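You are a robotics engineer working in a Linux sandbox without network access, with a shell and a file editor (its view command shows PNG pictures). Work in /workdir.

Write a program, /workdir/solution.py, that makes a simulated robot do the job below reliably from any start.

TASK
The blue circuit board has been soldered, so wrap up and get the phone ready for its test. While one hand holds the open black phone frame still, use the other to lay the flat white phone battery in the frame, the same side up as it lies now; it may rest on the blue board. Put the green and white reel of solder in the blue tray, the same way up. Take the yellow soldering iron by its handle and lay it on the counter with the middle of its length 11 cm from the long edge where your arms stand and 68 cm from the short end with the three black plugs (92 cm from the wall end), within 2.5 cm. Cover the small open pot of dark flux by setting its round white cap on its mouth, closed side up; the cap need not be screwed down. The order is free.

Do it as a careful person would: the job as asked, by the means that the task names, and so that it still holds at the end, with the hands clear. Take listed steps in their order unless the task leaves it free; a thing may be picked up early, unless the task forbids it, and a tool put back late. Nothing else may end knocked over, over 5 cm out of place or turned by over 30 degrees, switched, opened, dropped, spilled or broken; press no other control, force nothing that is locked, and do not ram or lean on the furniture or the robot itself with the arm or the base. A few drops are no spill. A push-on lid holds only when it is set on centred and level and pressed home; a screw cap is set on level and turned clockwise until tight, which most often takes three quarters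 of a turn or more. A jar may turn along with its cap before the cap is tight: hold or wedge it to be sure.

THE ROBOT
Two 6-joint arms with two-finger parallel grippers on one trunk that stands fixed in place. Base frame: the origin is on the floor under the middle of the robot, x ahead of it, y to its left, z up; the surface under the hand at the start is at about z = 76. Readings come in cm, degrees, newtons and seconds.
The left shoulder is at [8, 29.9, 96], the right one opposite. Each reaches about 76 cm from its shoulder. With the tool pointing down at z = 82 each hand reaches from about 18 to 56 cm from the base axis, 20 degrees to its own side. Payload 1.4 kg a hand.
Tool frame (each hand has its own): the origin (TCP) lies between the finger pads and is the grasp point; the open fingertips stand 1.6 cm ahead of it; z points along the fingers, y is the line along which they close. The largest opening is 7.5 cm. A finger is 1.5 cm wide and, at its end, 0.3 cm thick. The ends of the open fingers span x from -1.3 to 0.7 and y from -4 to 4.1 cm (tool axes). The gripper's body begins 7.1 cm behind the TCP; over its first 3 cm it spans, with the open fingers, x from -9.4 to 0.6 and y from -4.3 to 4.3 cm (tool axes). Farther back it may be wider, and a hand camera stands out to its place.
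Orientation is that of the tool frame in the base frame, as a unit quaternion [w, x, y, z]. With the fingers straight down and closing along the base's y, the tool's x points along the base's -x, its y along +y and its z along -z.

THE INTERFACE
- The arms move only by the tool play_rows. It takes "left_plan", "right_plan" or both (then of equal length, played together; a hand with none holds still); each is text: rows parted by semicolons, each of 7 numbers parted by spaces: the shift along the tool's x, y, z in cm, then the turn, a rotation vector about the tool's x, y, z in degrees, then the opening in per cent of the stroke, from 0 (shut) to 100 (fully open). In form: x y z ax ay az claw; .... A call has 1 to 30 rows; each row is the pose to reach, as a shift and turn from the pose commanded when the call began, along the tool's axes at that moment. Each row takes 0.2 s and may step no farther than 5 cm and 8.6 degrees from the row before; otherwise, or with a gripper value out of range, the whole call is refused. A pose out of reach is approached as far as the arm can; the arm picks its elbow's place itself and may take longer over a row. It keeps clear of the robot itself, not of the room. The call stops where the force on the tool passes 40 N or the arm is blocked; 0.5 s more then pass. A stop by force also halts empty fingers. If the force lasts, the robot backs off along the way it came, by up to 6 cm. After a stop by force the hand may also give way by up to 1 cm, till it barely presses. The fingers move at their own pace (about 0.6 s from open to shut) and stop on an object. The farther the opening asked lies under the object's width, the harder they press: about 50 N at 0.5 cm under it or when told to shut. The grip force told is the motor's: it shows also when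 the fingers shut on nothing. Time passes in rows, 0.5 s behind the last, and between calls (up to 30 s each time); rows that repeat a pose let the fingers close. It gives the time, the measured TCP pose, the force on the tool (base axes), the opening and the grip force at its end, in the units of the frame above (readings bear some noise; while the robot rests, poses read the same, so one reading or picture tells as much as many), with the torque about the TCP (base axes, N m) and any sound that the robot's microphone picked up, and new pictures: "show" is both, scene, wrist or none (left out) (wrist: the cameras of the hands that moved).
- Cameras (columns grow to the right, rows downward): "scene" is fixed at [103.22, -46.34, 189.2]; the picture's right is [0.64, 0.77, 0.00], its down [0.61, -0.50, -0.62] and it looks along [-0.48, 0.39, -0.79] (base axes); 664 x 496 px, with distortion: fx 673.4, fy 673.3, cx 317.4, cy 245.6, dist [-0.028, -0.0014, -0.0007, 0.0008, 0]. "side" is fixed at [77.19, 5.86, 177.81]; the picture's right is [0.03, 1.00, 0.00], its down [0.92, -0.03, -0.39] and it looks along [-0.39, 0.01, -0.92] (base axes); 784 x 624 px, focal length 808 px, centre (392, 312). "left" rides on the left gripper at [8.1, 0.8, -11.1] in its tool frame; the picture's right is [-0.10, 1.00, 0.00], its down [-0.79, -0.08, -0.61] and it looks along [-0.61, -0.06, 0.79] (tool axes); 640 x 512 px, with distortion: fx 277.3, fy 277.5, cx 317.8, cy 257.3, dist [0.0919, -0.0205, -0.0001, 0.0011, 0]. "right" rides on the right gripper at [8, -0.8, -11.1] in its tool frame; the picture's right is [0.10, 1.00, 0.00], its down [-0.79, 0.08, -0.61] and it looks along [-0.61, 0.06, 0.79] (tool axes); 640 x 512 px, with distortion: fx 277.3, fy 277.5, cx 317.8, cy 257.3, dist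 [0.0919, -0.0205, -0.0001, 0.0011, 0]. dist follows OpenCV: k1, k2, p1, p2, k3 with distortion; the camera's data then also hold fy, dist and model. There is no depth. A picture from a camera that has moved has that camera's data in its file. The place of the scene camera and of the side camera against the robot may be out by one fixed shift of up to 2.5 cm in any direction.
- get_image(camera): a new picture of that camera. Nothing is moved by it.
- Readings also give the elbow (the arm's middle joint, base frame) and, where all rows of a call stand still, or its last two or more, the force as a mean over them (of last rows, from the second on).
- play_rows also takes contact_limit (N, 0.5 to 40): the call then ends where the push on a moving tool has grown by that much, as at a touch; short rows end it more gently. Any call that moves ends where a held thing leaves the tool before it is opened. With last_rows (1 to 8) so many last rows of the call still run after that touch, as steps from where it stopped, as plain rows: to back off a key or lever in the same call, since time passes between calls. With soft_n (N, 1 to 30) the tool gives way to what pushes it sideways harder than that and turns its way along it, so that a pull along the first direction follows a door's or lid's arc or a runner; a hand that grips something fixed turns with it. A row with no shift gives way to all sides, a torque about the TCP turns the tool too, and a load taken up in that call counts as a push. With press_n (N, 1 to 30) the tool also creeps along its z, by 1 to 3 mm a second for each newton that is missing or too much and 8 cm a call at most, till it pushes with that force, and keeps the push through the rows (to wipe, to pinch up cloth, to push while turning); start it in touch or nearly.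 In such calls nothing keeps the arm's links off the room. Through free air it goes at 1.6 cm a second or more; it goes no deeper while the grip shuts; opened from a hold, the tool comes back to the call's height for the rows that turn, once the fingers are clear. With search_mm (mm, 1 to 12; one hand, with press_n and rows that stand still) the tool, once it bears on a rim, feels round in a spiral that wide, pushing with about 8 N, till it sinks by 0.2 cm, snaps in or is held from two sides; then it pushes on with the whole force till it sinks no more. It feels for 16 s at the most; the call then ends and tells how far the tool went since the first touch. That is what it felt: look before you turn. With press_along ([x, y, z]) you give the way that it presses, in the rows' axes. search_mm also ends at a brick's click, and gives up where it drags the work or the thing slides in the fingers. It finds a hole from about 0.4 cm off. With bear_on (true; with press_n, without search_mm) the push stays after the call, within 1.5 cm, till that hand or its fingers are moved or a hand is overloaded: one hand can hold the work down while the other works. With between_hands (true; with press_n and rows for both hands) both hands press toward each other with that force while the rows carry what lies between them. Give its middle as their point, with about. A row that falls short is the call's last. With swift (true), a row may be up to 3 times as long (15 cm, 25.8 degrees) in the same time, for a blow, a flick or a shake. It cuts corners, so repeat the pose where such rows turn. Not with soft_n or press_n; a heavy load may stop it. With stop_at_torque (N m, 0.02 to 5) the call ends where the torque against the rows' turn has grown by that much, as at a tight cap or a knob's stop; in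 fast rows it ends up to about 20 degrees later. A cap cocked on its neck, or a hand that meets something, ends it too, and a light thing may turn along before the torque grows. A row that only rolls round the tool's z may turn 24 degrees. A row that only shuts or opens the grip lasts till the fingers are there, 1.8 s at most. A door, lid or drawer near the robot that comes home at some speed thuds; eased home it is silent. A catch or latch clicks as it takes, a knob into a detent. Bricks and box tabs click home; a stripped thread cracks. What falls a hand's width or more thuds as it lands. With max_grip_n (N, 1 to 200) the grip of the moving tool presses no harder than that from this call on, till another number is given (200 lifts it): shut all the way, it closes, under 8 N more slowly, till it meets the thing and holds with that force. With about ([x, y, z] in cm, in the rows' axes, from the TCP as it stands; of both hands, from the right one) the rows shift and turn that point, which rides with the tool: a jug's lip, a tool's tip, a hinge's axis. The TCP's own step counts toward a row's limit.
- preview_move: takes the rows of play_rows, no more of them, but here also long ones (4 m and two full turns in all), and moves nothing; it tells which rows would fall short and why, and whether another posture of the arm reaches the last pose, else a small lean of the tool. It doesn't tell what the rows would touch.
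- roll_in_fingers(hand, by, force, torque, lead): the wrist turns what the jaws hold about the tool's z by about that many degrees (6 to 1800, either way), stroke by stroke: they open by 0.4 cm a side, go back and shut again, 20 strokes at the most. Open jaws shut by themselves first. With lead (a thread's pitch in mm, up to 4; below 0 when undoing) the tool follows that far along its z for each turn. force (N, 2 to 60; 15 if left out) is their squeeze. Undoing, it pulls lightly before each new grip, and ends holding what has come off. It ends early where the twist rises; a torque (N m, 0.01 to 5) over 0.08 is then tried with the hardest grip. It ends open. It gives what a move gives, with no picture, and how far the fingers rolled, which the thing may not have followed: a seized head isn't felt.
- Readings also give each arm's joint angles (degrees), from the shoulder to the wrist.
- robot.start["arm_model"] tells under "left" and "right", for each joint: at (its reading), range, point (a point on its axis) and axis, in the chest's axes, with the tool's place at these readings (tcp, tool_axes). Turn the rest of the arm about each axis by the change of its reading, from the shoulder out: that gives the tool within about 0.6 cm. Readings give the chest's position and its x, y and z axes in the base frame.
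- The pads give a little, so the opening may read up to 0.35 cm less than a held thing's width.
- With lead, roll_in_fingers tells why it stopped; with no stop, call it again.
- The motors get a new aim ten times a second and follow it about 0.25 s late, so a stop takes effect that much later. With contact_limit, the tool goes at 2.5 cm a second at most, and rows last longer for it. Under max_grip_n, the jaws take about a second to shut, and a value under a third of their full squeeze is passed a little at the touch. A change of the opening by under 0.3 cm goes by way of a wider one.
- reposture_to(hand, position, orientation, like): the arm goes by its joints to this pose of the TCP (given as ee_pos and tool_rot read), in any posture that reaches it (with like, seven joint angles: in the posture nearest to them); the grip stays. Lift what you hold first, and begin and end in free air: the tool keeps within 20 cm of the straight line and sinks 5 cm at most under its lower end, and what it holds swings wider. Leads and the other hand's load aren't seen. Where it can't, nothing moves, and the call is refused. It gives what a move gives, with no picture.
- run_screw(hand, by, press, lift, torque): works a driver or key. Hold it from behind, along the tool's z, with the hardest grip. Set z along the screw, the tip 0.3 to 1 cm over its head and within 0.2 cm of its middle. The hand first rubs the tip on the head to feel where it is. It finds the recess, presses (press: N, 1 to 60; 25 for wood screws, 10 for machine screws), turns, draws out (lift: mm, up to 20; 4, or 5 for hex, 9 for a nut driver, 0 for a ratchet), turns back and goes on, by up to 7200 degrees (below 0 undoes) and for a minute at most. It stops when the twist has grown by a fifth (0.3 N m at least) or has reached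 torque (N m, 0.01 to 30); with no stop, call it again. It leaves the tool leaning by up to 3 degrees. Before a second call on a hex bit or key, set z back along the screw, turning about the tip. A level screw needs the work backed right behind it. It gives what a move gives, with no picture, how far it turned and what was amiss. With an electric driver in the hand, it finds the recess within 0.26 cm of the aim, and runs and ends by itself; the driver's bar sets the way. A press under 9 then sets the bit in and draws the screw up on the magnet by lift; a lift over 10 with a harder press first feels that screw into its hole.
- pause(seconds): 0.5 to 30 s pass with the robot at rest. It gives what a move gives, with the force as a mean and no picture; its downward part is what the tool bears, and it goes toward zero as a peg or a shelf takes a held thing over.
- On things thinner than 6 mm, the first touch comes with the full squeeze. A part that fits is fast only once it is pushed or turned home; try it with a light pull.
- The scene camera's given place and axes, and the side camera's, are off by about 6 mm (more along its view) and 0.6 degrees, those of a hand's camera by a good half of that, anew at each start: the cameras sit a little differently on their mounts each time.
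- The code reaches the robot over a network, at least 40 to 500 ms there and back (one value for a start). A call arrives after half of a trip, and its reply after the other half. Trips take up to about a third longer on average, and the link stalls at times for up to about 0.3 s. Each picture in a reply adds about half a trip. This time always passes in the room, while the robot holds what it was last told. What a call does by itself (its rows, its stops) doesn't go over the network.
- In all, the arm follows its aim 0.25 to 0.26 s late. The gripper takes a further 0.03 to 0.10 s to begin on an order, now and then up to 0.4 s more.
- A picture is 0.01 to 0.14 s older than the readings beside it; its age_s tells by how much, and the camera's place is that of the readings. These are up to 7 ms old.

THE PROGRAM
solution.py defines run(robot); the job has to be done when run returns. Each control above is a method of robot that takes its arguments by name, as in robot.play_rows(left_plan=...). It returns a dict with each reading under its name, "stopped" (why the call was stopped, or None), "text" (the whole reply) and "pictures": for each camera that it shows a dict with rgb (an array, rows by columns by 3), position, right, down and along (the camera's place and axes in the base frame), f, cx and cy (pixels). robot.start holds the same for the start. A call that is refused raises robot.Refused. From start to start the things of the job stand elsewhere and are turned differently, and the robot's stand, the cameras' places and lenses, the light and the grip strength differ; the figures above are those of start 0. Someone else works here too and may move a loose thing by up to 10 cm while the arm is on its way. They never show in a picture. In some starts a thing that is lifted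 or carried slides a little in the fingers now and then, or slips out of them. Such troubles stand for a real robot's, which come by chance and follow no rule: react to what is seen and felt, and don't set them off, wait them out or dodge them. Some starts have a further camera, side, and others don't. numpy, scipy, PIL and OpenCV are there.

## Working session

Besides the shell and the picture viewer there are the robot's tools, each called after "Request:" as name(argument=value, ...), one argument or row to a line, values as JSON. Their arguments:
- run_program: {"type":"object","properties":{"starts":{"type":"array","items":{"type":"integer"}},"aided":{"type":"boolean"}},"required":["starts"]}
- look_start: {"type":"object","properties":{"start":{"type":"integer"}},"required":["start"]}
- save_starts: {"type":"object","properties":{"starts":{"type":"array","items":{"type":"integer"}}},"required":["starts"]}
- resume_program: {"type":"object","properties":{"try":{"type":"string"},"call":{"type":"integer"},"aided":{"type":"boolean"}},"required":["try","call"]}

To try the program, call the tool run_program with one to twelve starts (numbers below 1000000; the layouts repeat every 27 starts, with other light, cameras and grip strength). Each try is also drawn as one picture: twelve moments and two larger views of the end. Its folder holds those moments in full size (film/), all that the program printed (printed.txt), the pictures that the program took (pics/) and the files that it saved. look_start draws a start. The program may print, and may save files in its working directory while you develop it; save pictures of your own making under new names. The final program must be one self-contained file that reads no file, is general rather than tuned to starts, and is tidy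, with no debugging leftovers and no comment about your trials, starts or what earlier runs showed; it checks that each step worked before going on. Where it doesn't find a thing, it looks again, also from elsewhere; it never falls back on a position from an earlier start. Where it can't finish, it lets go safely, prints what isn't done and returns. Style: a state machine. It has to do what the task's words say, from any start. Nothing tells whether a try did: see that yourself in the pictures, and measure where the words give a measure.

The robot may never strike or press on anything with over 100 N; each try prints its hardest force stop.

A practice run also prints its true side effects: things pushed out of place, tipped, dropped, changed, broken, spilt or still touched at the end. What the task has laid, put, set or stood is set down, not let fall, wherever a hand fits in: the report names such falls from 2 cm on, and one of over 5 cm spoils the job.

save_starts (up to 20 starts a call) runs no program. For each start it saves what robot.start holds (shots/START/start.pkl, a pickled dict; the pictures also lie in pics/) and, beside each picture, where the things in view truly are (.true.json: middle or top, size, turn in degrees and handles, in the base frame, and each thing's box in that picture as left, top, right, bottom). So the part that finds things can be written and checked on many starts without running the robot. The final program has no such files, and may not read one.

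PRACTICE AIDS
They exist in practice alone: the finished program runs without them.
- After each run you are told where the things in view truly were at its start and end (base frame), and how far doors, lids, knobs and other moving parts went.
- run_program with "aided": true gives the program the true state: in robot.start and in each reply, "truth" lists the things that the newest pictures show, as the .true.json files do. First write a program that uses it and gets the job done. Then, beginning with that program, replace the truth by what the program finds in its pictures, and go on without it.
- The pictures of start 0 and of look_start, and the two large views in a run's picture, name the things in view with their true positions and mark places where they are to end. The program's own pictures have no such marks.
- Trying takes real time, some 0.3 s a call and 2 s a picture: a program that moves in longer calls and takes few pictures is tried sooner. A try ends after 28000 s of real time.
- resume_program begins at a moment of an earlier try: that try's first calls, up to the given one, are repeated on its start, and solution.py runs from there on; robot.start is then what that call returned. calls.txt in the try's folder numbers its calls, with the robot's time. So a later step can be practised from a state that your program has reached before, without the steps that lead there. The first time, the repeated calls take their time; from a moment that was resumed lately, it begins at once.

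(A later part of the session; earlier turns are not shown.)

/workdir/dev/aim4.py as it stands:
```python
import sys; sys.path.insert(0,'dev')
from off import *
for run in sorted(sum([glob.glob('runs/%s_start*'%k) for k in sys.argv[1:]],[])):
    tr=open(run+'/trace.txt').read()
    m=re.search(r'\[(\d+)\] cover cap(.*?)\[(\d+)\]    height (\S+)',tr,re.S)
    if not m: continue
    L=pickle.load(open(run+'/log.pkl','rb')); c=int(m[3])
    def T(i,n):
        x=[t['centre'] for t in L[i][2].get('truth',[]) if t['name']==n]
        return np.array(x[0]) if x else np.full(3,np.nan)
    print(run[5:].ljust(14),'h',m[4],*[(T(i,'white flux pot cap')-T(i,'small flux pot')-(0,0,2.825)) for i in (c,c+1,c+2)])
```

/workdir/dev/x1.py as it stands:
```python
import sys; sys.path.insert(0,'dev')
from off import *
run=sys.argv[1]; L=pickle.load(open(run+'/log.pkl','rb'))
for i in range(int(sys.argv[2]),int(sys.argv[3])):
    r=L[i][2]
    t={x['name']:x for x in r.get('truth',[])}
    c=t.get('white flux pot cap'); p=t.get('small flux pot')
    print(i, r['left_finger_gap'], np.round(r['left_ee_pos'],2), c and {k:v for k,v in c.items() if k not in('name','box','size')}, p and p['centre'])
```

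Request:
run_program(
  starts=[1035,1024,1028,38,37,120,1025,1026,1017,32,205,7],
  aided=true,
)

```text
start 1035: the program ran to its end; ended at 126 s after 69 calls; force stops 0; side effects: none; picture: runs/050_start1035/film.png
truly, at the start (base frame, cm): phone frame middle [49.5, 13.5, 76.3], turned -92.0 degrees; white phone battery middle [44.6, 26.5, 76.5], turned 61.0 degrees; solder reel middle [50.4, -34.0, 77.5], turned 7.0 degrees; blue parts tray top [45.5, -17.0, 76.3], turned -90.0 degrees; yellow soldering iron middle [58.3, 5.1, 77.1], turned 121.0 degrees; repair counter top [54.0, 18.0, 76.0], turned -90.0 degrees; white flux pot cap middle [44.8, 39.0, 76.5], turned -90.0 degrees; small flux pot middle [58.4, 31.6, 78.3], turned -102.0 degrees; blue parts tray middle [45.5, -17.0, 76.8], turned -90.0 degrees; blue circuit board middle [50.1, 14.9, 76.4], turned -94.0 degrees; yellow cord middle [46.9, 33.9, 76.7]; tiny port board middle [54.3, 16.3, 76.1], turned -90.0 degrees; metal shield plate middle [55.2, -12.5, 76.5], turned -128.0 degrees; black speaker module middle [58.5, 21.8, 76.2], turned -77.0 degrees; glass screen guard middle [56.7, -12.0, 76.1], turned -151.0 degrees; green precision screwdriver middle [53.0, 38.2, 76.6], turned -25.0 degrees
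truly, at the end (base frame, cm): phone frame middle [49.5, 13.5, 76.3], turned -92.0 degrees; white phone battery middle [44.6, 26.5, 76.5], turned 61.0 degrees; solder reel middle [50.4, -34.0, 77.5], turned 7.0 degrees; blue parts tray top [45.5, -17.0, 76.3], turned -90.0 degrees; yellow soldering iron middle [58.3, 5.1, 77.1], turned 121.0 degrees; repair counter top [54.0, 18.0, 76.0], turned -90.0 degrees; white flux pot cap middle [58.4, 31.2, 80.7], turned -90.0 degrees; small flux pot middle [58.4, 31.2, 78.3], turned -102.0 degrees; burnt flux crumb middle [53.2, 28.2, 76.1], turned -90.0 degrees; black speaker module middle [58.5, 21.8, 76.2], turned -77.0 degrees; green charging board middle [60.2, 23.7, 76.1], turned -58.0 degrees; burnt brown sponge middle [62.0, 19.1, 77.0]; black antenna cover middle [65.5, 26.1, 76.2], turned -117.0 degrees; tiny port board middle [54.3, 16.3, 76.1], turned -90.0 degrees; brass wool middle [66.2, 19.1, 78.5], turned -88.0 degrees; grey iron stand middle [67.6, 19.3, 79.9], turned -88.0 degrees
truly, parts that move: warmer key slides from 0 (shut) to 2 (open) mm: -0 at the start, -0 to -0 on the way, -0 at the end

start 1024: the program ran to its end; ended at 97 s after 68 calls; force stops 0; side effects: none; picture: runs/050_start1024/film.png
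truly, at the start (base frame, cm): phone frame middle [44.5, 13.5, 76.3], turned -92.0 degrees; white phone battery middle [42.8, 28.0, 76.3], turned -117.0 degrees; solder reel middle [50.4, -38.0, 77.5], turned -177.0 degrees; blue parts tray top [40.5, -17.0, 76.3], turned -90.0 degrees; yellow soldering iron middle [53.3, 5.1, 77.1], turned 121.0 degrees; repair counter top [49.0, 18.0, 76.0], turned -90.0 degrees; white flux pot cap middle [39.8, 39.0, 76.5], turned -90.0 degrees; small flux pot middle [54.7, 30.0, 78.3], turned -4.0 degrees; blue circuit board middle [45.1, 14.9, 76.4], turned -94.0 degrees; blue parts tray middle [40.5, -17.0, 76.8], turned -90.0 degrees; tiny port board middle [49.3, 16.3, 76.1], turned -90.0 degrees; yellow cord middle [41.9, 34.0, 76.7]; metal shield plate middle [50.2, -12.5, 76.5], turned -128.0 degrees; black speaker module middle [53.5, 21.8, 76.2], turned -77.0 degrees; glass screen guard middle [51.7, -12.0, 76.1], turned -151.0 degrees; black back cover middle [52.4, -12.1, 76.3], turned -128.0 degrees
truly, at the end (base frame, cm): phone frame middle [44.5, 13.5, 76.3], turned -92.0 degrees; white phone battery middle [42.8, 28.0, 76.3], turned -117.0 degrees; solder reel middle [50.4, -38.0, 77.5], turned -177.0 degrees; blue parts tray top [40.5, -17.0, 76.3], turned -90.0 degrees; yellow soldering iron middle [53.3, 5.1, 77.1], turned 121.0 degrees; repair counter top [49.0, 18.0, 76.0], turned -90.0 degrees; white flux pot cap middle [54.7, 29.9, 80.7], turned -80.0 degrees; small flux pot middle [54.7, 29.9, 78.3], turned -5.0 degrees; black speaker module middle [53.5, 21.8, 76.2], turned -77.0 degrees; green charging board middle [55.2, 23.7, 76.1], turned -58.0 degrees; burnt brown sponge middle [57.0, 19.1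, 77.0]; burnt flux crumb middle [48.2, 28.2, 76.1], turned -90.0 degrees; brass wool middle [61.2, 19.1, 78.5], turned -88.0 degrees; tiny port board middle [49.3, 16.3, 76.1], turned -90.0 degrees; black antenna cover middle [60.5, 26.1, 76.2], turned -117.0 degrees; grey iron stand middle [62.6, 19.3, 79.9], turned -88.0 degrees
truly, parts that move: warmer key slides from 0 (shut) to 2 (open) mm: -0 at the start, -0 to -0 on the way, -0 at the end

start 1028: the program ran to its end; ended at 250 s after 131 calls; force stops 0; side effects: flux pot/cap was dropped, not set down; picture: runs/050_start1028/film.png
truly, at the start (base frame, cm): phone frame middle [49.5, 13.5, 76.3], turned -92.0 degrees; white phone battery middle [47.5, 26.1, 76.3], turned 16.0 degrees; solder reel middle [46.7, -42.7, 77.5], turned -72.0 degrees; blue parts tray top [45.5, -17.0, 76.3], turned -90.0 degrees; yellow soldering iron middle [58.3, 5.1, 77.1], turned 121.0 degrees; repair counter top [54.0, 18.0, 76.0], turned -90.0 degrees; white flux pot cap middle [44.8, 39.0, 76.5], turned -90.0 degrees; small flux pot middle [57.2, 28.1, 78.3], turned 16.0 degrees; blue parts tray middle [45.5, -17.0, 76.8], turned -90.0 degrees; blue circuit board middle [50.1, 14.9, 76.4], turned -94.0 degrees; yellow cord middle [46.9, 34.0, 76.7]; tiny port board middle [54.3, 16.3, 76.1], turned -90.0 degrees; metal shield plate middle [55.2, -12.5, 76.5], turned -128.0 degrees; black speaker module middle [58.5, 21.8, 76.2], turned -77.0 degrees; glass screen guard middle [56.7, -12.0, 76.1], turned -151.0 degrees; green precision screwdriver middle [53.0, 38.2, 76.6], turned -25.0 degrees
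truly, at the end (base frame, cm): phone frame middle [49.5, 13.5, 76.3], turned -92.0 degrees; white phone battery middle [47.5, 26.1, 76.3], turned 16.0 degrees; solder reel middle [46.7, -42.7, 77.5], turned -72.0 degrees; blue parts tray top [45.5, -17.0, 76.3], turned -90.0 degrees; yellow soldering iron middle [58.3, 5.1, 77.1], turned 121.0 degrees; repair counter top [54.0, 18.0, 76.0], turned -90.0 degrees; white flux pot cap middle [54.0, 29.6, 76.5], turned -37.0 degrees; small flux pot middle [57.3, 28.1, 78.3], turned 16.0 degrees; blue circuit board middle [50.1, 14.9, 76.4], turned -94.0 degrees; tiny port board middle [54.3, 16.3, 76.1], turned -90.0 degrees; blue bench cloth middle [50.8, -61.2, 76.1], its own corners [[42.4, -53.4, 76.1], [43.0, -69.1, 76.2], [58.8, -68.8, 76.1], [58.1, -53.1, 76.2]], 100% lying open; black speaker module middle [58.5, 21.8, 76.2], turned -77.0 degrees; yellow cord middle [46.9, 34.0, 76.7]; burnt brown sponge middle [62.0, 19.1, 77.0]; green charging board middle [60.2, 23.7, 76.1], turned -58.0 degrees; brass wool middle [66.2, 19.1, 78.5], turned -88.0 degrees
truly, parts that move: warmer key slides from 0 (shut) to 2 (open) mm: -0 at the start, -0 to -0 on the way, -0 at the end
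[131] Not done: cover the flux pot with its cap

start 38: the program ran to its end; ended at 104 s after 71 calls; force stops 0; side effects: none; picture: runs/050_start38/film.png
truly, at the start (base frame, cm): phone frame middle [54.5, 13.5, 76.3], turned -92.0 degrees; white phone battery middle [52.1, 28.0, 76.3], turned -166.0 degrees; solder reel middle [59.9, -42.1, 77.5], turned 33.0 degrees; blue parts tray top [50.5, -17.0, 76.3], turned -90.0 degrees; yellow soldering iron middle [63.3, 5.1, 77.1], turned 121.0 degrees; repair counter top [59.0, 18.0, 76.0], turned -90.0 degrees; white flux pot cap middle [49.8, 39.0, 76.5], turned -90.0 degrees; small flux pot middle [61.6, 28.2, 78.3], turned 33.0 degrees; blue parts tray middle [50.5, -17.0, 76.8], turned -90.0 degrees; blue circuit board middle [55.1, 14.9, 76.4], turned -94.0 degrees; yellow cord middle [51.9, 34.0, 76.7]; tiny port board middle [59.3, 16.3, 76.1], turned -90.0 degrees; metal shield plate middle [60.2, -12.5, 76.5], turned -128.0 degrees; glass screen guard middle [61.7, -12.0, 76.1], turned -151.0 degrees; black speaker module middle [63.5, 21.8, 76.2], turned -77.0 degrees; black back cover middle [62.4, -12.1, 76.3], turned -128.0 degrees
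truly, at the end (base frame, cm): phone frame middle [54.5, 13.5, 76.3], turned -92.0 degrees; white phone battery middle [52.1, 28.0, 76.3], turned -166.0 degrees; solder reel middle [59.9, -42.1, 77.5], turned 33.0 degrees; blue parts tray top [50.5, -17.0, 76.3], turned -90.0 degrees; yellow soldering iron middle [63.3, 5.1, 77.1], turned 121.0 degrees; repair counter top [59.0, 18.0, 76.0], turned -90.0 degrees; white flux pot cap middle [61.6, 27.9, 80.7], turned -90.0 degrees; small flux pot middle [61.6, 27.9, 78.3], turned 33.0 degrees; blue circuit board middle [55.1, 14.9, 76.4], turned -94.0 degrees; tiny port board middle [59.3, 16.3, 76.1], turned -90.0 degrees; black speaker module middle [63.5, 21.8, 76.2], turned -77.0 degrees; yellow cord middle [51.9, 34.0, 76.7]; green charging board middle [65.2, 23.7, 76.1], turned -58.0 degrees; burnt brown sponge middle [67.0, 19.1, 77.0]; green precision screwdriver middle [58.0, 38.2, 76.6], turned -25.0 degrees; brass wool middle [71.2, 19.1, 78.5], turned -88.0 degrees
truly, parts that move: warmer key slides from 0 (shut) to 2 (open) mm: -0 at the start, -0 to -0 on the way, -0 at the end

start 37: the program ran to its end; ended at 103 s after 70 calls; force stops 0; side effects: none; picture: runs/050_start37/film.png
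truly, at the start (base frame, cm): phone frame middle [54.5, 13.5, 76.3], turned -92.0 degrees; white phone battery middle [50.2, 27.2, 76.5], turned 53.0 degrees; solder reel middle [58.3, -43.2, 77.5], turned -157.0 degrees; blue parts tray top [50.5, -17.0, 76.3], turned -90.0 degrees; yellow soldering iron middle [63.3, 5.1, 77.1], turned 121.0 degrees; repair counter top [59.0, 18.0, 76.0], turned -90.0 degrees; white flux pot cap middle [49.8, 39.0, 76.5], turned -90.0 degrees; small flux pot middle [63.6, 28.8, 78.3], turned 115.0 degrees; blue parts tray middle [50.5, -17.0, 76.8], turned -90.0 degrees; blue circuit board middle [55.1, 14.9, 76.4], turned -94.0 degrees; yellow cord middle [51.9, 34.0, 76.7]; tiny port board middle [59.3, 16.3, 76.1], turned -90.0 degrees; metal shield plate middle [60.2, -12.5, 76.5], turned -128.0 degrees; black speaker module middle [63.5, 21.8, 76.2], turned -77.0 degrees; green precision screwdriver middle [58.0, 38.2, 76.6], turned -25.0 degrees; glass screen guard middle [61.7, -12.0, 76.1], turned -151.0 degrees
truly, at the end (base frame, cm): phone frame middle [54.5, 13.5, 76.3], turned -92.0 degrees; white phone battery middle [50.2, 27.2, 76.5], turned 53.0 degrees; solder reel middle [58.3, -43.2, 77.5], turned -157.0 degrees; blue parts tray top [50.5, -17.0, 76.3], turned -90.0 degrees; yellow soldering iron middle [63.3, 5.1, 77.1], turned 121.0 degrees; repair counter top [59.0, 18.0, 76.0], turned -90.0 degrees; white flux pot cap middle [63.6, 28.9, 80.7], turned -70.0 degrees; small flux pot middle [63.6, 28.9, 78.3], turned 115.0 degrees; burnt flux crumb middle [58.2, 28.2, 76.1], turned -90.0 degrees; blue circuit board middle [55.1, 14.9, 76.4], turned -94.0 degrees; black speaker module middle [63.5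, 21.8, 76.2], turned -77.0 degrees; tiny port board middle [59.3, 16.3, 76.1], turned -90.0 degrees; green charging board middle [65.2, 23.7, 76.1], turned -58.0 degrees; yellow cord middle [51.9, 34.0, 76.7]; burnt brown sponge middle [67.0, 19.1, 77.0]; brass wool middle [71.2, 19.1, 78.5], turned -88.0 degrees
truly, parts that move: warmer key slides from 0 (shut) to 2 (open) mm: -0 at the start, -0 to -0 on the way, -0 at the end

start 120: the program ran to its end; ended at 101 s after 70 calls; force stops 0; side effects: none; picture: runs/050_start120/film.png
truly, at the start (base frame, cm): phone frame middle [54.5, 13.5, 76.3], turned -92.0 degrees; white phone battery middle [51.2, 28.0, 76.3], turned 29.0 degrees; solder reel middle [51.1, -34.5, 77.5], turned -146.0 degrees; blue parts tray top [50.5, -17.0, 76.3], turned -90.0 degrees; yellow soldering iron middle [63.3, 5.1, 77.1], turned 121.0 degrees; repair counter top [59.0, 18.0, 76.0], turned -90.0 degrees; white flux pot cap middle [49.8, 39.0, 76.5], turned -90.0 degrees; small flux pot middle [62.2, 29.6, 78.3], turned 43.0 degrees; yellow cord middle [51.9, 34.0, 76.7]; blue circuit board middle [55.1, 14.9, 76.4], turned -94.0 degrees; blue parts tray middle [50.5, -17.0, 76.8], turned -90.0 degrees; tiny port board middle [59.3, 16.4, 76.1], turned -90.0 degrees; green precision screwdriver middle [58.0, 38.2, 76.6], turned -25.0 degrees; black speaker module middle [63.5, 21.8, 76.2], turned -77.0 degrees; green charging board middle [65.2, 23.7, 76.1], turned -58.0 degrees; cream cord middle [56.6, 47.5, 77.4]
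truly, at the end (base frame, cm): phone frame middle [54.5, 13.5, 76.3], turned -92.0 degrees; white phone battery middle [51.2, 28.0, 76.3], turned 29.0 degrees; solder reel middle [51.1, -34.5, 77.5], turned -146.0 degrees; blue parts tray top [50.5, -17.0, 76.3], turned -90.0 degrees; yellow soldering iron middle [63.3, 5.1, 77.1], turned 121.0 degrees; repair counter top [59.0, 18.0, 76.0], turned -90.0 degrees; white flux pot cap middle [62.3, 29.7, 80.7], turned -69.0 degrees; small flux pot middle [62.3, 29.7, 78.3], turned 44.0 degrees; burnt flux crumb middle [58.2, 28.2, 76.1], turned -90.0 degrees; black speaker module middle [63.5, 21.8, 76.2], turned -77.0 degrees; tiny port board middle [59.3, 16.4, 76.1], turned -90.0 degrees; blue circuit board middle [55.1, 14.9, 76.4], turned -94.0 degrees; green charging board middle [65.2, 23.7, 76.1], turned -58.0 degrees; yellow cord middle [51.9, 34.0, 76.7]; burnt brown sponge middle [67.0, 19.1, 77.0]; brass wool middle [71.2, 19.1, 78.5], turned -88.0 degrees
truly, parts that move: warmer key slides from 0 (shut) to 2 (open) mm: -0 at the start, -0 to -0 on the way, -0 at the end

start 1025: the program ran to its end; ended at 97 s after 70 calls; force stops 0; side effects: none; picture: runs/050_start1025/film.png
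truly, at the start (base frame, cm): phone frame middle [49.5, 13.5, 76.3], turned -92.0 degrees; white phone battery middle [45.4, 26.3, 76.3], turned 36.0 degrees; solder reel middle [44.5, -36.0, 77.5], turned -35.0 degrees; blue parts tray top [45.5, -17.0, 76.3], turned -90.0 degrees; yellow soldering iron middle [58.3, 5.1, 77.1], turned 121.0 degrees; repair counter top [54.0, 18.0, 76.0], turned -90.0 degrees; white flux pot cap middle [44.8, 39.0, 76.5], turned -90.0 degrees; small flux pot middle [58.2, 30.9, 78.3], turned 129.0 degrees; blue parts tray middle [45.5, -17.0, 76.8], turned -90.0 degrees; blue circuit board middle [50.1, 14.9, 76.4], turned -94.0 degrees; yellow cord middle [46.9, 34.0, 76.7]; tiny port board middle [54.3, 16.3, 76.1], turned -90.0 degrees; metal shield plate middle [55.2, -12.5, 76.5], turned -128.0 degrees; green precision screwdriver middle [53.0, 38.2, 76.6], turned -25.0 degrees; black speaker module middle [58.5, 21.8, 76.2], turned -77.0 degrees; glass screen guard middle [56.7, -12.0, 76.1], turned -151.0 degrees
truly, at the end (base frame, cm): phone frame middle [49.5, 13.5, 76.3], turned -92.0 degrees; white phone battery middle [45.4, 26.3, 76.3], turned 36.0 degrees; solder reel middle [44.5, -36.0, 77.5], turned -35.0 degrees; blue parts tray top [45.5, -17.0, 76.3], turned -90.0 degrees; yellow soldering iron middle [58.3, 5.1, 77.1], turned 121.0 degrees; repair counter top [54.0, 18.0, 76.0], turned -90.0 degrees; white flux pot cap middle [58.2, 30.7, 80.7], turned -118.0 degrees; small flux pot middle [58.2, 30.7, 78.3], turned 128.0 degrees; burnt flux crumb middle [53.2, 28.2, 76.1], turned -90.0 degrees; black speaker module middle [58.5, 21.8, 76.2], turned -77.0 degrees; green charging board middle [60.2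, 23.7, 76.1], turned -58.0 degrees; burnt brown sponge middle [62.0, 19.1, 77.0]; tiny port board middle [54.3, 16.3, 76.1], turned -90.0 degrees; blue circuit board middle [50.1, 14.9, 76.4], turned -94.0 degrees; brass wool middle [66.2, 19.1, 78.5], turned -88.0 degrees; yellow cord middle [46.9, 34.0, 76.7]
truly, parts that move: warmer key slides from 0 (shut) to 2 (open) mm: -0 at the start, -0 to -0 on the way, -0 at the end

start 1026: the program ran to its end; ended at 106 s after 70 calls; force stops 0; side effects: none; picture: runs/050_start1026/film.png
truly, at the start (base frame, cm): phone frame middle [49.5, 18.5, 76.3], turned -92.0 degrees; white phone battery middle [45.3, 33.0, 76.3], turned 71.0 degrees; solder reel middle [52.3, -28.6, 77.5], turned 61.0 degrees; blue parts tray top [45.5, -12.0, 76.3], turned -90.0 degrees; yellow soldering iron middle [58.3, 10.1, 77.1], turned 121.0 degrees; repair counter top [54.0, 23.0, 76.0], turned -90.0 degrees; white flux pot cap middle [44.8, 44.0, 76.5], turned -90.0 degrees; small flux pot middle [55.6, 32.9, 78.3], turned -78.0 degrees; blue parts tray middle [45.5, -12.0, 76.8], turned -90.0 degrees; blue circuit board middle [50.1, 19.9, 76.4], turned -94.0 degrees; yellow cord middle [46.9, 39.0, 76.7]; tiny port board middle [54.3, 21.3, 76.1], turned -90.0 degrees; metal shield plate middle [55.2, -7.5, 76.5], turned -128.0 degrees; black speaker module middle [58.5, 26.8, 76.2], turned -77.0 degrees; green precision screwdriver middle [53.0, 43.2, 76.6], turned -25.0 degrees; glass screen guard middle [56.7, -7.0, 76.1], turned -151.0 degrees
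truly, at the end (base frame, cm): phone frame middle [49.5, 18.5, 76.3], turned -92.0 degrees; white phone battery middle [45.3, 33.0, 76.3], turned 71.0 degrees; solder reel middle [52.3, -28.6, 77.5], turned 61.0 degrees; blue parts tray top [45.5, -12.0, 76.3], turned -90.0 degrees; yellow soldering iron middle [58.3, 10.1, 77.1], turned 121.0 degrees; repair counter top [54.0, 23.0, 76.0], turned -90.0 degrees; white flux pot cap middle [55.6, 32.8, 80.7], turned -98.0 degrees; small flux pot middle [55.6, 32.8, 78.3], turned -78.0 degrees; black speaker module middle [58.5, 26.8, 76.2], turned -77.0 degrees; tiny port board middle [54.3, 21.3, 76.1], turned -90.0 degrees; burnt flux crumb middle [53.2, 33.2, 76.1], turned -90.0 degrees; blue circuit board middle [50.1, 19.9, 76.4], turned -94.0 degrees; green charging board middle [60.2, 28.7, 76.1], turned -58.0 degrees; burnt brown sponge middle [62.0, 24.1, 77.0]; burnt flux crumb middle [57.5, 18.4, 76.1], turned -75.0 degrees; brass wool middle [66.2, 24.1, 78.5], turned -88.0 degrees
truly, parts that move: warmer key slides from 0 (shut) to 2 (open) mm: -0 at the start, -0 to -0 on the way, -0 at the end

start 1017: the program ran to its end; ended at 112 s after 75 calls; force stops 0; side effects: none; picture: runs/050_start1017/film.png
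truly, at the start (base frame, cm): phone frame middle [54.5, 13.5, 76.3], turned -92.0 degrees; white phone battery middle [49.1, 26.6, 76.3], turned 85.0 degrees; solder reel middle [51.2, -43.0, 77.5], turned -22.0 degrees; blue parts tray top [50.5, -17.0, 76.3], turned -90.0 degrees; yellow soldering iron middle [63.3, 5.1, 77.1], turned 121.0 degrees; repair counter top [59.0, 18.0, 76.0], turned -90.0 degrees; white flux pot cap middle [49.8, 39.0, 76.5], turned -90.0 degrees; small flux pot middle [60.4, 27.6, 78.3], turned 177.0 degrees; blue circuit board middle [55.1, 14.9, 76.4], turned -94.0 degrees; blue parts tray middle [50.5, -17.0, 76.8], turned -90.0 degrees; yellow cord middle [51.9, 34.0, 76.7]; tiny port board middle [59.3, 16.3, 76.1], turned -90.0 degrees; metal shield plate middle [60.2, -12.5, 76.5], turned -128.0 degrees; black speaker module middle [63.5, 21.8, 76.2], turned -77.0 degrees; glass screen guard middle [61.7, -12.0, 76.1], turned -151.0 degrees; black back cover middle [62.4, -12.1, 76.3], turned -128.0 degrees
truly, at the end (base frame, cm): phone frame middle [54.5, 13.5, 76.3], turned -92.0 degrees; white phone battery middle [49.1, 26.6, 76.3], turned 85.0 degrees; solder reel middle [51.2, -43.0, 77.5], turned -22.0 degrees; blue parts tray top [50.5, -17.0, 76.3], turned -90.0 degrees; yellow soldering iron middle [63.3, 5.1, 77.1], turned 121.0 degrees; repair counter top [59.0, 18.0, 76.0], turned -90.0 degrees; white flux pot cap middle [60.4, 27.5, 80.7], turned -103.0 degrees; small flux pot middle [60.4, 27.5, 78.3], turned 177.0 degrees; blue circuit board middle [55.1, 14.9, 76.4], turned -94.0 degrees; tiny port board middle [59.3, 16.3, 76.1], turned -90.0 degrees; black speaker module middle [63.5, 21.8, 76.2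], turned -77.0 degrees; green charging board middle [65.2, 23.7, 76.1], turned -58.0 degrees; yellow cord middle [51.9, 34.0, 76.7]; burnt brown sponge middle [67.0, 19.1, 77.0]; brass wool middle [71.2, 19.1, 78.5], turned -88.0 degrees; green precision screwdriver middle [58.0, 38.2, 76.6], turned -25.0 degrees
truly, parts that move: warmer key slides from 0 (shut) to 2 (open) mm: -0 at the start, -0 to -0 on the way, -0 at the end

start 32: the program ran to its end; ended at 117 s after 70 calls; force stops 0; side effects: none; picture: runs/050_start32/film.png
truly, at the start (base frame, cm): phone frame middle [49.5, 18.5, 76.3], turned -92.0 degrees; white phone battery middle [45.3, 33.1, 76.3], turned 168.0 degrees; solder reel middle [51.7, -26.3, 77.5], turned -91.0 degrees; blue parts tray top [45.5, -12.0, 76.3], turned -90.0 degrees; yellow soldering iron middle [58.3, 10.1, 77.1], turned 121.0 degrees; repair counter top [54.0, 23.0, 76.0], turned -90.0 degrees; white flux pot cap middle [44.8, 44.0, 76.5], turned -90.0 degrees; small flux pot middle [50.6, 35.4, 78.3], turned -8.0 degrees; yellow cord middle [46.9, 39.0, 76.7]; blue circuit board middle [50.1, 19.9, 76.4], turned -94.0 degrees; blue parts tray middle [45.5, -12.0, 76.8], turned -90.0 degrees; tiny port board middle [54.3, 21.3, 76.1], turned -90.0 degrees; green precision screwdriver middle [53.0, 43.2, 76.6], turned -25.0 degrees; black speaker module middle [58.5, 26.8, 76.2], turned -77.0 degrees; green charging board middle [60.2, 28.7, 76.1], turned -58.0 degrees; metal shield plate middle [55.2, -7.5, 76.5], turned -128.0 degrees
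truly, at the end (base frame, cm): phone frame middle [49.5, 18.5, 76.3], turned -92.0 degrees; white phone battery middle [45.3, 33.1, 76.3], turned 168.0 degrees; solder reel middle [51.7, -26.3, 77.5], turned -91.0 degrees; blue parts tray top [45.5, -12.0, 76.3], turned -90.0 degrees; yellow soldering iron middle [58.3, 10.1, 77.1], turned 121.0 degrees; repair counter top [54.0, 23.0, 76.0], turned -90.0 degrees; white flux pot cap middle [50.7, 35.1, 80.7], turned -86.0 degrees; small flux pot middle [50.7, 35.1, 78.3], turned -8.0 degrees; burnt flux crumb middle [53.2, 33.2, 76.1], turned -90.0 degrees; black speaker module middle [58.5, 26.8, 76.2], turned -77.0 degrees; tiny port board middle [54.3, 21.3, 76.1], turned -90.0 degrees; green charging board middle [60.2, 28.7, 76.1], turned -58.0 degrees; blue circuit board middle [50.1, 19.9, 76.4], turned -94.0 degrees; yellow cord middle [46.9, 39.0, 76.7]; burnt brown sponge middle [62.0, 24.1, 77.0]; green precision screwdriver middle [53.0, 43.2, 76.6], turned -25.0 degrees
truly, parts that move: warmer key slides from 0 (shut) to 2 (open) mm: -0 at the start, -0 to -0 on the way, -0 at the end

start 205: the program ran to its end; ended at 102 s after 71 calls; force stops 0; side effects: none; picture: runs/050_start205/film.png
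truly, at the start (base frame, cm): phone frame middle [49.5, 13.5, 76.3], turned -92.0 degrees; white phone battery middle [47.4, 26.7, 76.3], turned 175.0 degrees; solder reel middle [43.9, -45.0, 77.5], turned -34.0 degrees; blue parts tray top [45.5, -17.0, 76.3], turned -90.0 degrees; yellow soldering iron middle [58.3, 5.1, 77.1], turned 121.0 degrees; repair counter top [54.0, 18.0, 76.0], turned -90.0 degrees; white flux pot cap middle [44.8, 39.0, 76.5], turned -90.0 degrees; small flux pot middle [57.5, 30.7, 78.3], turned 46.0 degrees; blue circuit board middle [50.1, 14.9, 76.4], turned -94.0 degrees; blue parts tray middle [45.5, -17.0, 76.8], turned -90.0 degrees; yellow cord middle [46.9, 34.0, 76.7]; tiny port board middle [54.3, 16.4, 76.1], turned -90.0 degrees; metal shield plate middle [55.2, -12.5, 76.5], turned -128.0 degrees; black speaker module middle [58.5, 21.8, 76.2], turned -77.0 degrees; glass screen guard middle [56.7, -12.0, 76.1], turned -151.0 degrees; black back cover middle [57.4, -12.1, 76.3], turned -128.0 degrees
truly, at the end (base frame, cm): phone frame middle [49.5, 13.5, 76.3], turned -92.0 degrees; white phone battery middle [47.4, 26.7, 76.3], turned 175.0 degrees; solder reel middle [43.9, -45.0, 77.5], turned -34.0 degrees; blue parts tray top [45.5, -17.0, 76.3], turned -90.0 degrees; yellow soldering iron middle [58.3, 5.1, 77.1], turned 121.0 degrees; repair counter top [54.0, 18.0, 76.0], turned -90.0 degrees; white flux pot cap middle [57.7, 30.3, 80.7], turned -91.0 degrees; small flux pot middle [57.7, 30.3, 78.3], turned 46.0 degrees; burnt flux crumb middle [53.2, 28.2, 76.1], turned -90.0 degrees; black speaker module middle [58.5, 21.8, 76.2], turned -77.0 degrees; green charging board middle [60.2, 23.7, 76.1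], turned -58.0 degrees; tiny port board middle [54.3, 16.4, 76.1], turned -90.0 degrees; burnt brown sponge middle [62.0, 19.1, 77.0]; blue circuit board middle [50.1, 14.9, 76.4], turned -94.0 degrees; yellow cord middle [46.9, 34.0, 76.7]; brass wool middle [66.2, 19.1, 78.5], turned -88.0 degrees
truly, parts that move: warmer key slides from 0 (shut) to 2 (open) mm: -0 at the start, -0 to -0 on the way, -0 at the end

start 7: the program ran to its end; ended at 115 s after 71 calls; force stops 0; side effects: none; picture: runs/050_start7/film.png
truly, at the start (base frame, cm): phone frame middle [49.5, 18.4, 76.3], turned -92.0 degrees; white phone battery middle [47.4, 27.9, 76.6], turned 169.0 degrees; solder reel middle [49.1, -25.1, 77.5], turned 83.0 degrees; blue parts tray top [45.5, -12.0, 76.3], turned -90.0 degrees; yellow soldering iron middle [58.3, 10.1, 77.1], turned 121.0 degrees; repair counter top [54.0, 23.0, 76.0], turned -90.0 degrees; white flux pot cap middle [44.8, 44.0, 76.5], turned -90.0 degrees; small flux pot middle [55.1, 37.0, 78.3], turned 73.0 degrees; blue parts tray middle [45.5, -12.0, 76.8], turned -90.0 degrees; blue circuit board middle [50.1, 19.9, 76.4], turned -94.0 degrees; yellow cord middle [46.9, 39.0, 76.7]; tiny port board middle [54.3, 21.3, 76.1], turned -90.0 degrees; black speaker module middle [58.5, 26.8, 76.2], turned -77.0 degrees; metal shield plate middle [55.2, -7.5, 76.5], turned -128.0 degrees; green precision screwdriver middle [53.0, 43.2, 76.6], turned -25.0 degrees; green charging board middle [60.2, 28.7, 76.1], turned -58.0 degrees
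truly, at the end (base frame, cm): phone frame middle [49.5, 18.4, 76.3], turned -92.0 degrees; white phone battery middle [47.4, 27.9, 76.6], turned 169.0 degrees; solder reel middle [49.1, -25.1, 77.5], turned 83.0 degrees; blue parts tray top [45.5, -12.0, 76.3], turned -90.0 degrees; yellow soldering iron middle [58.3, 10.1, 77.1], turned 121.0 degrees; repair counter top [54.0, 23.0, 76.0], turned -90.0 degrees; white flux pot cap middle [55.0, 36.5, 80.7], turned -94.0 degrees; small flux pot middle [55.0, 36.5, 78.3], turned 72.0 degrees; burnt flux crumb middle [53.2, 33.2, 76.1], turned -90.0 degrees; black speaker module middle [58.5, 26.8, 76.2], turned -77.0 degrees; green charging board middle [60.2, 28.7, 76.1], turned -58.0 degrees; yellow cord middle [46.9, 39.0, 76.7]; tiny port board middle [54.3, 21.3, 76.1], turned -90.0 degrees; burnt brown sponge middle [62.0, 24.1, 77.0]; blue circuit board middle [50.1, 19.9, 76.4], turned -94.0 degrees; green precision screwdriver middle [53.0, 43.2, 76.6], turned -25.0 degrees
truly, parts that move: warmer key slides from 0 (shut) to 2 (open) mm: -0 at the start, -0 to -0 on the way, -0 at the end
```

```bash
cd /workdir; cp dev/bak/b20/solution_final.py solution.py; python3 dev/aim4.py 050; cat runs/050_start1028/trace.txt | cut -c1-160 | sed -n 6,80p;  python3 dev/x1.py runs/050_start1028 36 68 | cut -c1-170
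```

```text
050_start1017  h -0.18 [0.2  0.1  0.08] [ 0.2   0.2  -0.12] [ 0.2   0.2  -0.12]
050_start1024  h -0.00 [-0.1   0.1   0.38] [-0.1   0.1  -0.22] [-0.1   0.1  -0.22]
050_start1025  h 0.12 [0.2  0.1  0.47] [ 0.2   0.2  -0.22] [ 0.2   0.2  -0.22]
050_start1026  h -0.01 [0.2  0.1  0.28] [ 0.3   0.2  -0.22] [ 0.3   0.2  -0.22]
050_start1028  h -0.01 [0.1  0.1  0.17] [-3.2   1.5  -4.62] [-3.2   1.5  -4.62]
050_start1035  h -0.04 [0.   0.   0.38] [ 0.    0.   -0.42] [ 0.    0.   -0.42]
050_start120   h -0.21 [0.   0.2  0.17] [ 0.    0.   -0.42] [ 0.    0.   -0.42]
050_start205   h -0.08 [0.1  0.1  0.17] [ 0.    0.   -0.42] [ 0.    0.   -0.42]
050_start32    h -0.05 [-0.2   0.2   0.17] [-0.3   0.3  -0.12] [-0.3   0.3  -0.12]
050_start37    h -0.14 [0.   0.   0.08] [ 0.    0.   -0.42] [ 0.    0.   -0.42]
050_start38    h -0.29 [ 0.    0.   -0.12] [ 0.    0.   -0.42] [ 0.    0.   -0.42]
050_start7     h -0.01 [0.2  0.1  0.28] [ 0.3   0.3  -0.22] [ 0.3   0.3  -0.22]
[18]    find cap 0.82 [45.78 39.43 75.92] -0.02
[18] choose 
[19] locate cap
[23]    find pot 0.86 [58.08 28.59 76.28] -0.00
[23]    ground pot [ 0.24 -0.03 -0.28] 0.00
[27]    find cap 0.85 [45.6  39.43 75.99] 0.01
[27]    ground cap [-0.   -0.    0.01] 2.83
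[27] approach cap
[27]    plan 0.56 heading 45.00 25.00 lean 28.00 roll [0. 0.] width 3.45 offset -0.00 goal [58.32 28.57 80.2 ] -19.99
[30]    here 0.82 0.82
[30]    confirm cap 0.82 [0.24 0.06] 0
[30] grasp cap
[31]       lower [0.08 0.12 3.56] lag 0.00 ang 0.40
[32]       lower [0.07 0.14 2.63] lag 0.00 ang 0.41
[33]       lower [-0.01  0.09  1.49] lag 0.00 ang 0.43
[34]       lower [-0.05  0.13  1.18] lag 0.00 ang 0.55
[35]       lower [-0.27  0.09  0.74] lag 0.00 ang 0.53
[36]       lower [-0.38  0.1   0.33] lag 0.00 ang 0.93
[37]       lower [0.37 0.18 0.3 ] lag 0.27 ang 1.01
[38]       lower [0.32 0.16 0.19] lag 0.46 ang 0.87
[39]       lower [0.35 0.19 0.18] lag 0.75 ang 0.74
[39]    height 0.18
[40]       eased 0.03
[42]       skid [-0.09 -0.01  0.02]
[42]    gap 3.39
[42] lift cap
[43]       rise [-0.51 -0.08  0.03]
[44]       rise [-0.3  -0.18  0.6 ]
[45]       rise [-0.03 -0.1   7.3 ]
[45] carry cap
[47]    here 0.65 0.65
[47]    confirm pot 0.65 [0.04 0.03] 0
[47] cover cap
[48]       lower [ 0.36 -0.06  2.95] lag 0.50 ang 0.87
[49]       lower [-0.28 -0.04  1.95] lag 0.00 ang 0.37
[50]       lower [-0.12 -0.05  1.16] lag 0.00 ang 0.37
[51]       lower [-0.03 -0.09  0.64] lag 0.00 ang 0.30
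[52]       lower [ 0.11 -0.04  0.58] lag 0.24 ang 0.20
[53]       lower [ 0.1  -0.08  0.35] lag 0.00 ang 0.13
[54]       lower [-0.03 -0.06 -0.01] lag 0.00 ang 0.23
[54]    height -0.01 [-0.21  0.14 -0.7 ]
[55] nudge cap
[57]       lower [-0.15  0.04  0.02] lag 0.00 ang 0.24
[57]    nudge [ 0.09 -0.4  -0.08]
[60]       rise [ 0.01 -0.01  0.3 ]
[61]       rise [ 0.   -0.01  0.53]
[62]       rise [-0.2   0.03  3.47]
[63]       rise [-0.12 -0.07  3.88]
[63] locate cap
[67]    find pot 0.85 [58.21 28.58 76.19] -0.00
[67]    find pot 0.85 [58.21 28.58 76.19] -0.00
[67]    ground pot [ 0.15 -0.02 -0.19] 0.00
[67]    find pot 0.85 [58.21 28.58 76.19] -0.00
[67]    find cap 0.24 [60.58 36.07 75.97] 0.05
[67]    find cap 0.07 [52.87 23.52 75.93] -0.38
[67] survey cap
[85]    find pot 0.62 [58.38 28.48 75.96] -0.00
[85]    find cap 0.14 [66.85 31.16 76.22] -0.02
[85]    find cap 0.14 [66.85 31.16 76.22] -0.02
[85] choose cap
[86] locate cap
[90]    find pot 0.81 [58.31 28.59 76.04] -0.00
[90]    find pot 0.81 [58.31 28.59 76.04] -0.00
[90]    ground pot [ 0.04 -0.01 -0.04] 0.00
[90]    find pot 0.81 [58.31 28.59 76.04] -0.00
[90]    find cap 0.20 [67.24 31.05 75.98] 0.04
[90]    find cap 0.08 [52.84 23.59 75.92] -0.44
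[90] survey cap
[108]    find pot 0.57 [58.33 28.5  76.  ] -0.00
[108]    find cap 0.18 [67.24 31.01 76.03] 0.09
[108]    find cap 0.18 [67.24 31.01 76.03] 0.09
[108] choose cap
[109] locate cap
[113]    find pot 0.85 [58.22 28.49 76.2 ] 0.00
[113]    find pot 0.85 [58.22 28.49 76.2 ] 0.00
36 5.31 [44.03 38.61 77.43] {'centre': [44.8, 39.0, 76.5], 'yaw': -90.0, 'tilt': 0, 'foot_top_z': [76.0, 76.9]} [57.2, 28.1, 78.3]
37 5.31 [44.78 38.69 77.38] {'centre': [44.8, 39.0, 76.5], 'yaw': -90.0, 'tilt': 0, 'foot_top_z': [76.0, 76.9]} [57.2, 28.1, 78.3]
38 5.31 [44.75 38.61 77.27] {'centre': [44.8, 39.0, 76.5], 'yaw': -90.0, 'tilt': 0, 'foot_top_z': [76.0, 76.9]} [57.2, 28.1, 78.3]
39 5.31 [44.73 38.63 77.25] {'centre': [44.8, 39.0, 76.5], 'yaw': -90.0, 'tilt': 0, 'foot_top_z': [76.0, 76.9]} [57.2, 28.1, 78.3]
40 5.31 [44.52 38.55 77.29] {'centre': [44.8, 39.0, 76.5], 'yaw': -90.0, 'tilt': 0, 'foot_top_z': [76.0, 76.9]} [57.2, 28.1, 78.3]
41 3.39 [44.44 38.52 77.31] {'centre': [44.8, 39.0, 76.5], 'yaw': -90.0, 'tilt': 0, 'foot_top_z': [76.0, 77.0]} [57.2, 28.1, 78.3]
42 3.39 [44.44 38.51 77.31] {'centre': [44.8, 39.0, 76.5], 'yaw': -90.0, 'tilt': 0, 'foot_top_z': [76.0, 77.0]} [57.2, 28.1, 78.3]
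43 3.39 [43.92 38.43 77.36] {'centre': [44.2, 38.9, 76.5], 'yaw': -90.0, 'tilt': 1, 'foot_top_z': [76.0, 77.0]} [57.2, 28.1, 78.3]
44 3.39 [44.13 38.33 77.92] {'centre': [44.5, 38.8, 77.1], 'yaw': -90.0, 'tilt': 1, 'foot_top_z': [76.6, 77.6]} [57.2, 28.1, 78.3]
45 3.39 [44.38 38.51 84.6 ] {'centre': [44.7, 38.8, 83.7], 'yaw': -90.0, 'tilt': 1, 'foot_top_z': [83.2, 84.2]} [57.2, 28.1, 78.3]
46 3.37 [57.29 28.36 85.62] {'centre': [57.8, 28.6, 84.7], 'yaw': -106.0, 'tilt': 2, 'foot_top_z': [84.2, 85.3]} [57.2, 28.1, 78.3]
47 3.37 [57.3  28.35 85.64] {'centre': [57.8, 28.6, 84.7], 'yaw': -106.0, 'tilt': 2, 'foot_top_z': [84.2, 85.3]} [57.2, 28.1, 78.3]
48 3.37 [57.23 27.98 85.16] {'centre': [57.7, 28.2, 84.3], 'yaw': -107.0, 'tilt': 1, 'foot_top_z': [83.7, 84.8]} [57.2, 28.1, 78.3]
49 3.37 [56.59 28.01 84.18] {'centre': [57.1, 28.2, 83.2], 'yaw': -107.0, 'tilt': 0, 'foot_top_z': [82.7, 83.7]} [57.2, 28.1, 78.3]
50 3.37 [56.75 28.09 83.39] {'centre': [57.2, 28.2, 82.4], 'yaw': -107.0, 'tilt': 0, 'foot_top_z': [82.0, 82.9]} [57.2, 28.1, 78.3]
51 3.37 [56.84 27.99 82.88] {'centre': [57.3, 28.2, 81.9], 'yaw': -107.0, 'tilt': 0, 'foot_top_z': [81.4, 82.4]} [57.2, 28.1, 78.3]
52 3.37 [56.98 28.01 82.81] {'centre': [57.4, 28.2, 81.8], 'yaw': -107.0, 'tilt': 0, 'foot_top_z': [81.4, 82.3]} [57.2, 28.1, 78.3]
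53 3.37 [56.97 27.97 82.58] {'centre': [57.4, 28.2, 81.6], 'yaw': -107.0, 'tilt': 0, 'foot_top_z': [81.1, 82.1]} [57.2, 28.1, 78.3]
54 3.37 [56.84 27.99 82.22] {'centre': [57.3, 28.2, 81.3], 'yaw': -107.0, 'tilt': 0, 'foot_top_z': [80.8, 81.8]} [57.2, 28.1, 78.3]
55 3.98 [56.67 27.98 81.86] {'centre': [54.0, 29.6, 76.5], 'yaw': -37.0, 'tilt': 178, 'foot_top_z': [76.0, 77.1]} [57.2, 28.1, 78.3]
56 5.89 [56.74 27.98 81.82] {'centre': [54.0, 29.6, 76.5], 'yaw': -37.0, 'tilt': 178, 'foot_top_z': [76.0, 77.1]} [57.2, 28.1, 78.3]
57 5.89 [57.04 27.55 81.52] {'centre': [54.0, 29.6, 76.5], 'yaw': -37.0, 'tilt': 178, 'foot_top_z': [76.0, 77.1]} [57.2, 28.1, 78.3]
58 3.87 [57.09 27.54 81.58] {'centre': [54.0, 29.6, 76.5], 'yaw': -37.0, 'tilt': 178, 'foot_top_z': [76.0, 77.1]} [57.2, 28.1, 78.4]
59 5.08 [57.1  27.53 81.55] {'centre': [54.0, 29.6, 76.5], 'yaw': -37.0, 'tilt': 178, 'foot_top_z': [76.0, 77.1]} [57.3, 28.1, 78.3]
60 5.08 [57.11 27.52 81.85] {'centre': [54.0, 29.6, 76.5], 'yaw': -37.0, 'tilt': 178, 'foot_top_z': [76.0, 77.1]} [57.3, 28.1, 78.3]
61 5.08 [57.1  27.52 82.08] {'centre': [54.0, 29.6, 76.5], 'yaw': -37.0, 'tilt': 178, 'foot_top_z': [76.0, 77.1]} [57.3, 28.1, 78.3]
62 5.08 [56.9  27.55 85.02] {'centre': [54.0, 29.6, 76.5], 'yaw': -37.0, 'tilt': 178, 'foot_top_z': [76.0, 77.1]} [57.3, 28.1, 78.3]
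63 5.08 [56.98 27.54 85.43] {'centre': [54.0, 29.6, 76.5], 'yaw': -37.0, 'tilt': 178, 'foot_top_z': [76.0, 77.1]} [57.3, 28.1, 78.3]
64 7.47 [53.7  34.   90.21] {'centre': [54.0, 29.6, 76.5], 'yaw': -37.0, 'tilt': 178, 'foot_top_z': [76.0, 77.1]} [57.3, 28.1, 78.3]
65 7.47 [53.7  34.02 90.23] {'centre': [54.0, 29.6, 76.5], 'yaw': -37.0, 'tilt': 178, 'foot_top_z': [76.0, 77.1]} [57.3, 28.1, 78.3]
66 7.47 [53.45 22.48 89.43] {'centre': [54.0, 29.6, 76.5], 'yaw': -37.0, 'tilt': 178, 'foot_top_z': [76.0, 77.1]} [57.3, 28.1, 78.3]
67 7.47 [53.44 22.43 89.42] {'centre': [54.0, 29.6, 76.5], 'yaw': -37.0, 'tilt': 178, 'foot_top_z': [76.0, 77.1]} [57.3, 28.1, 78.3]
```

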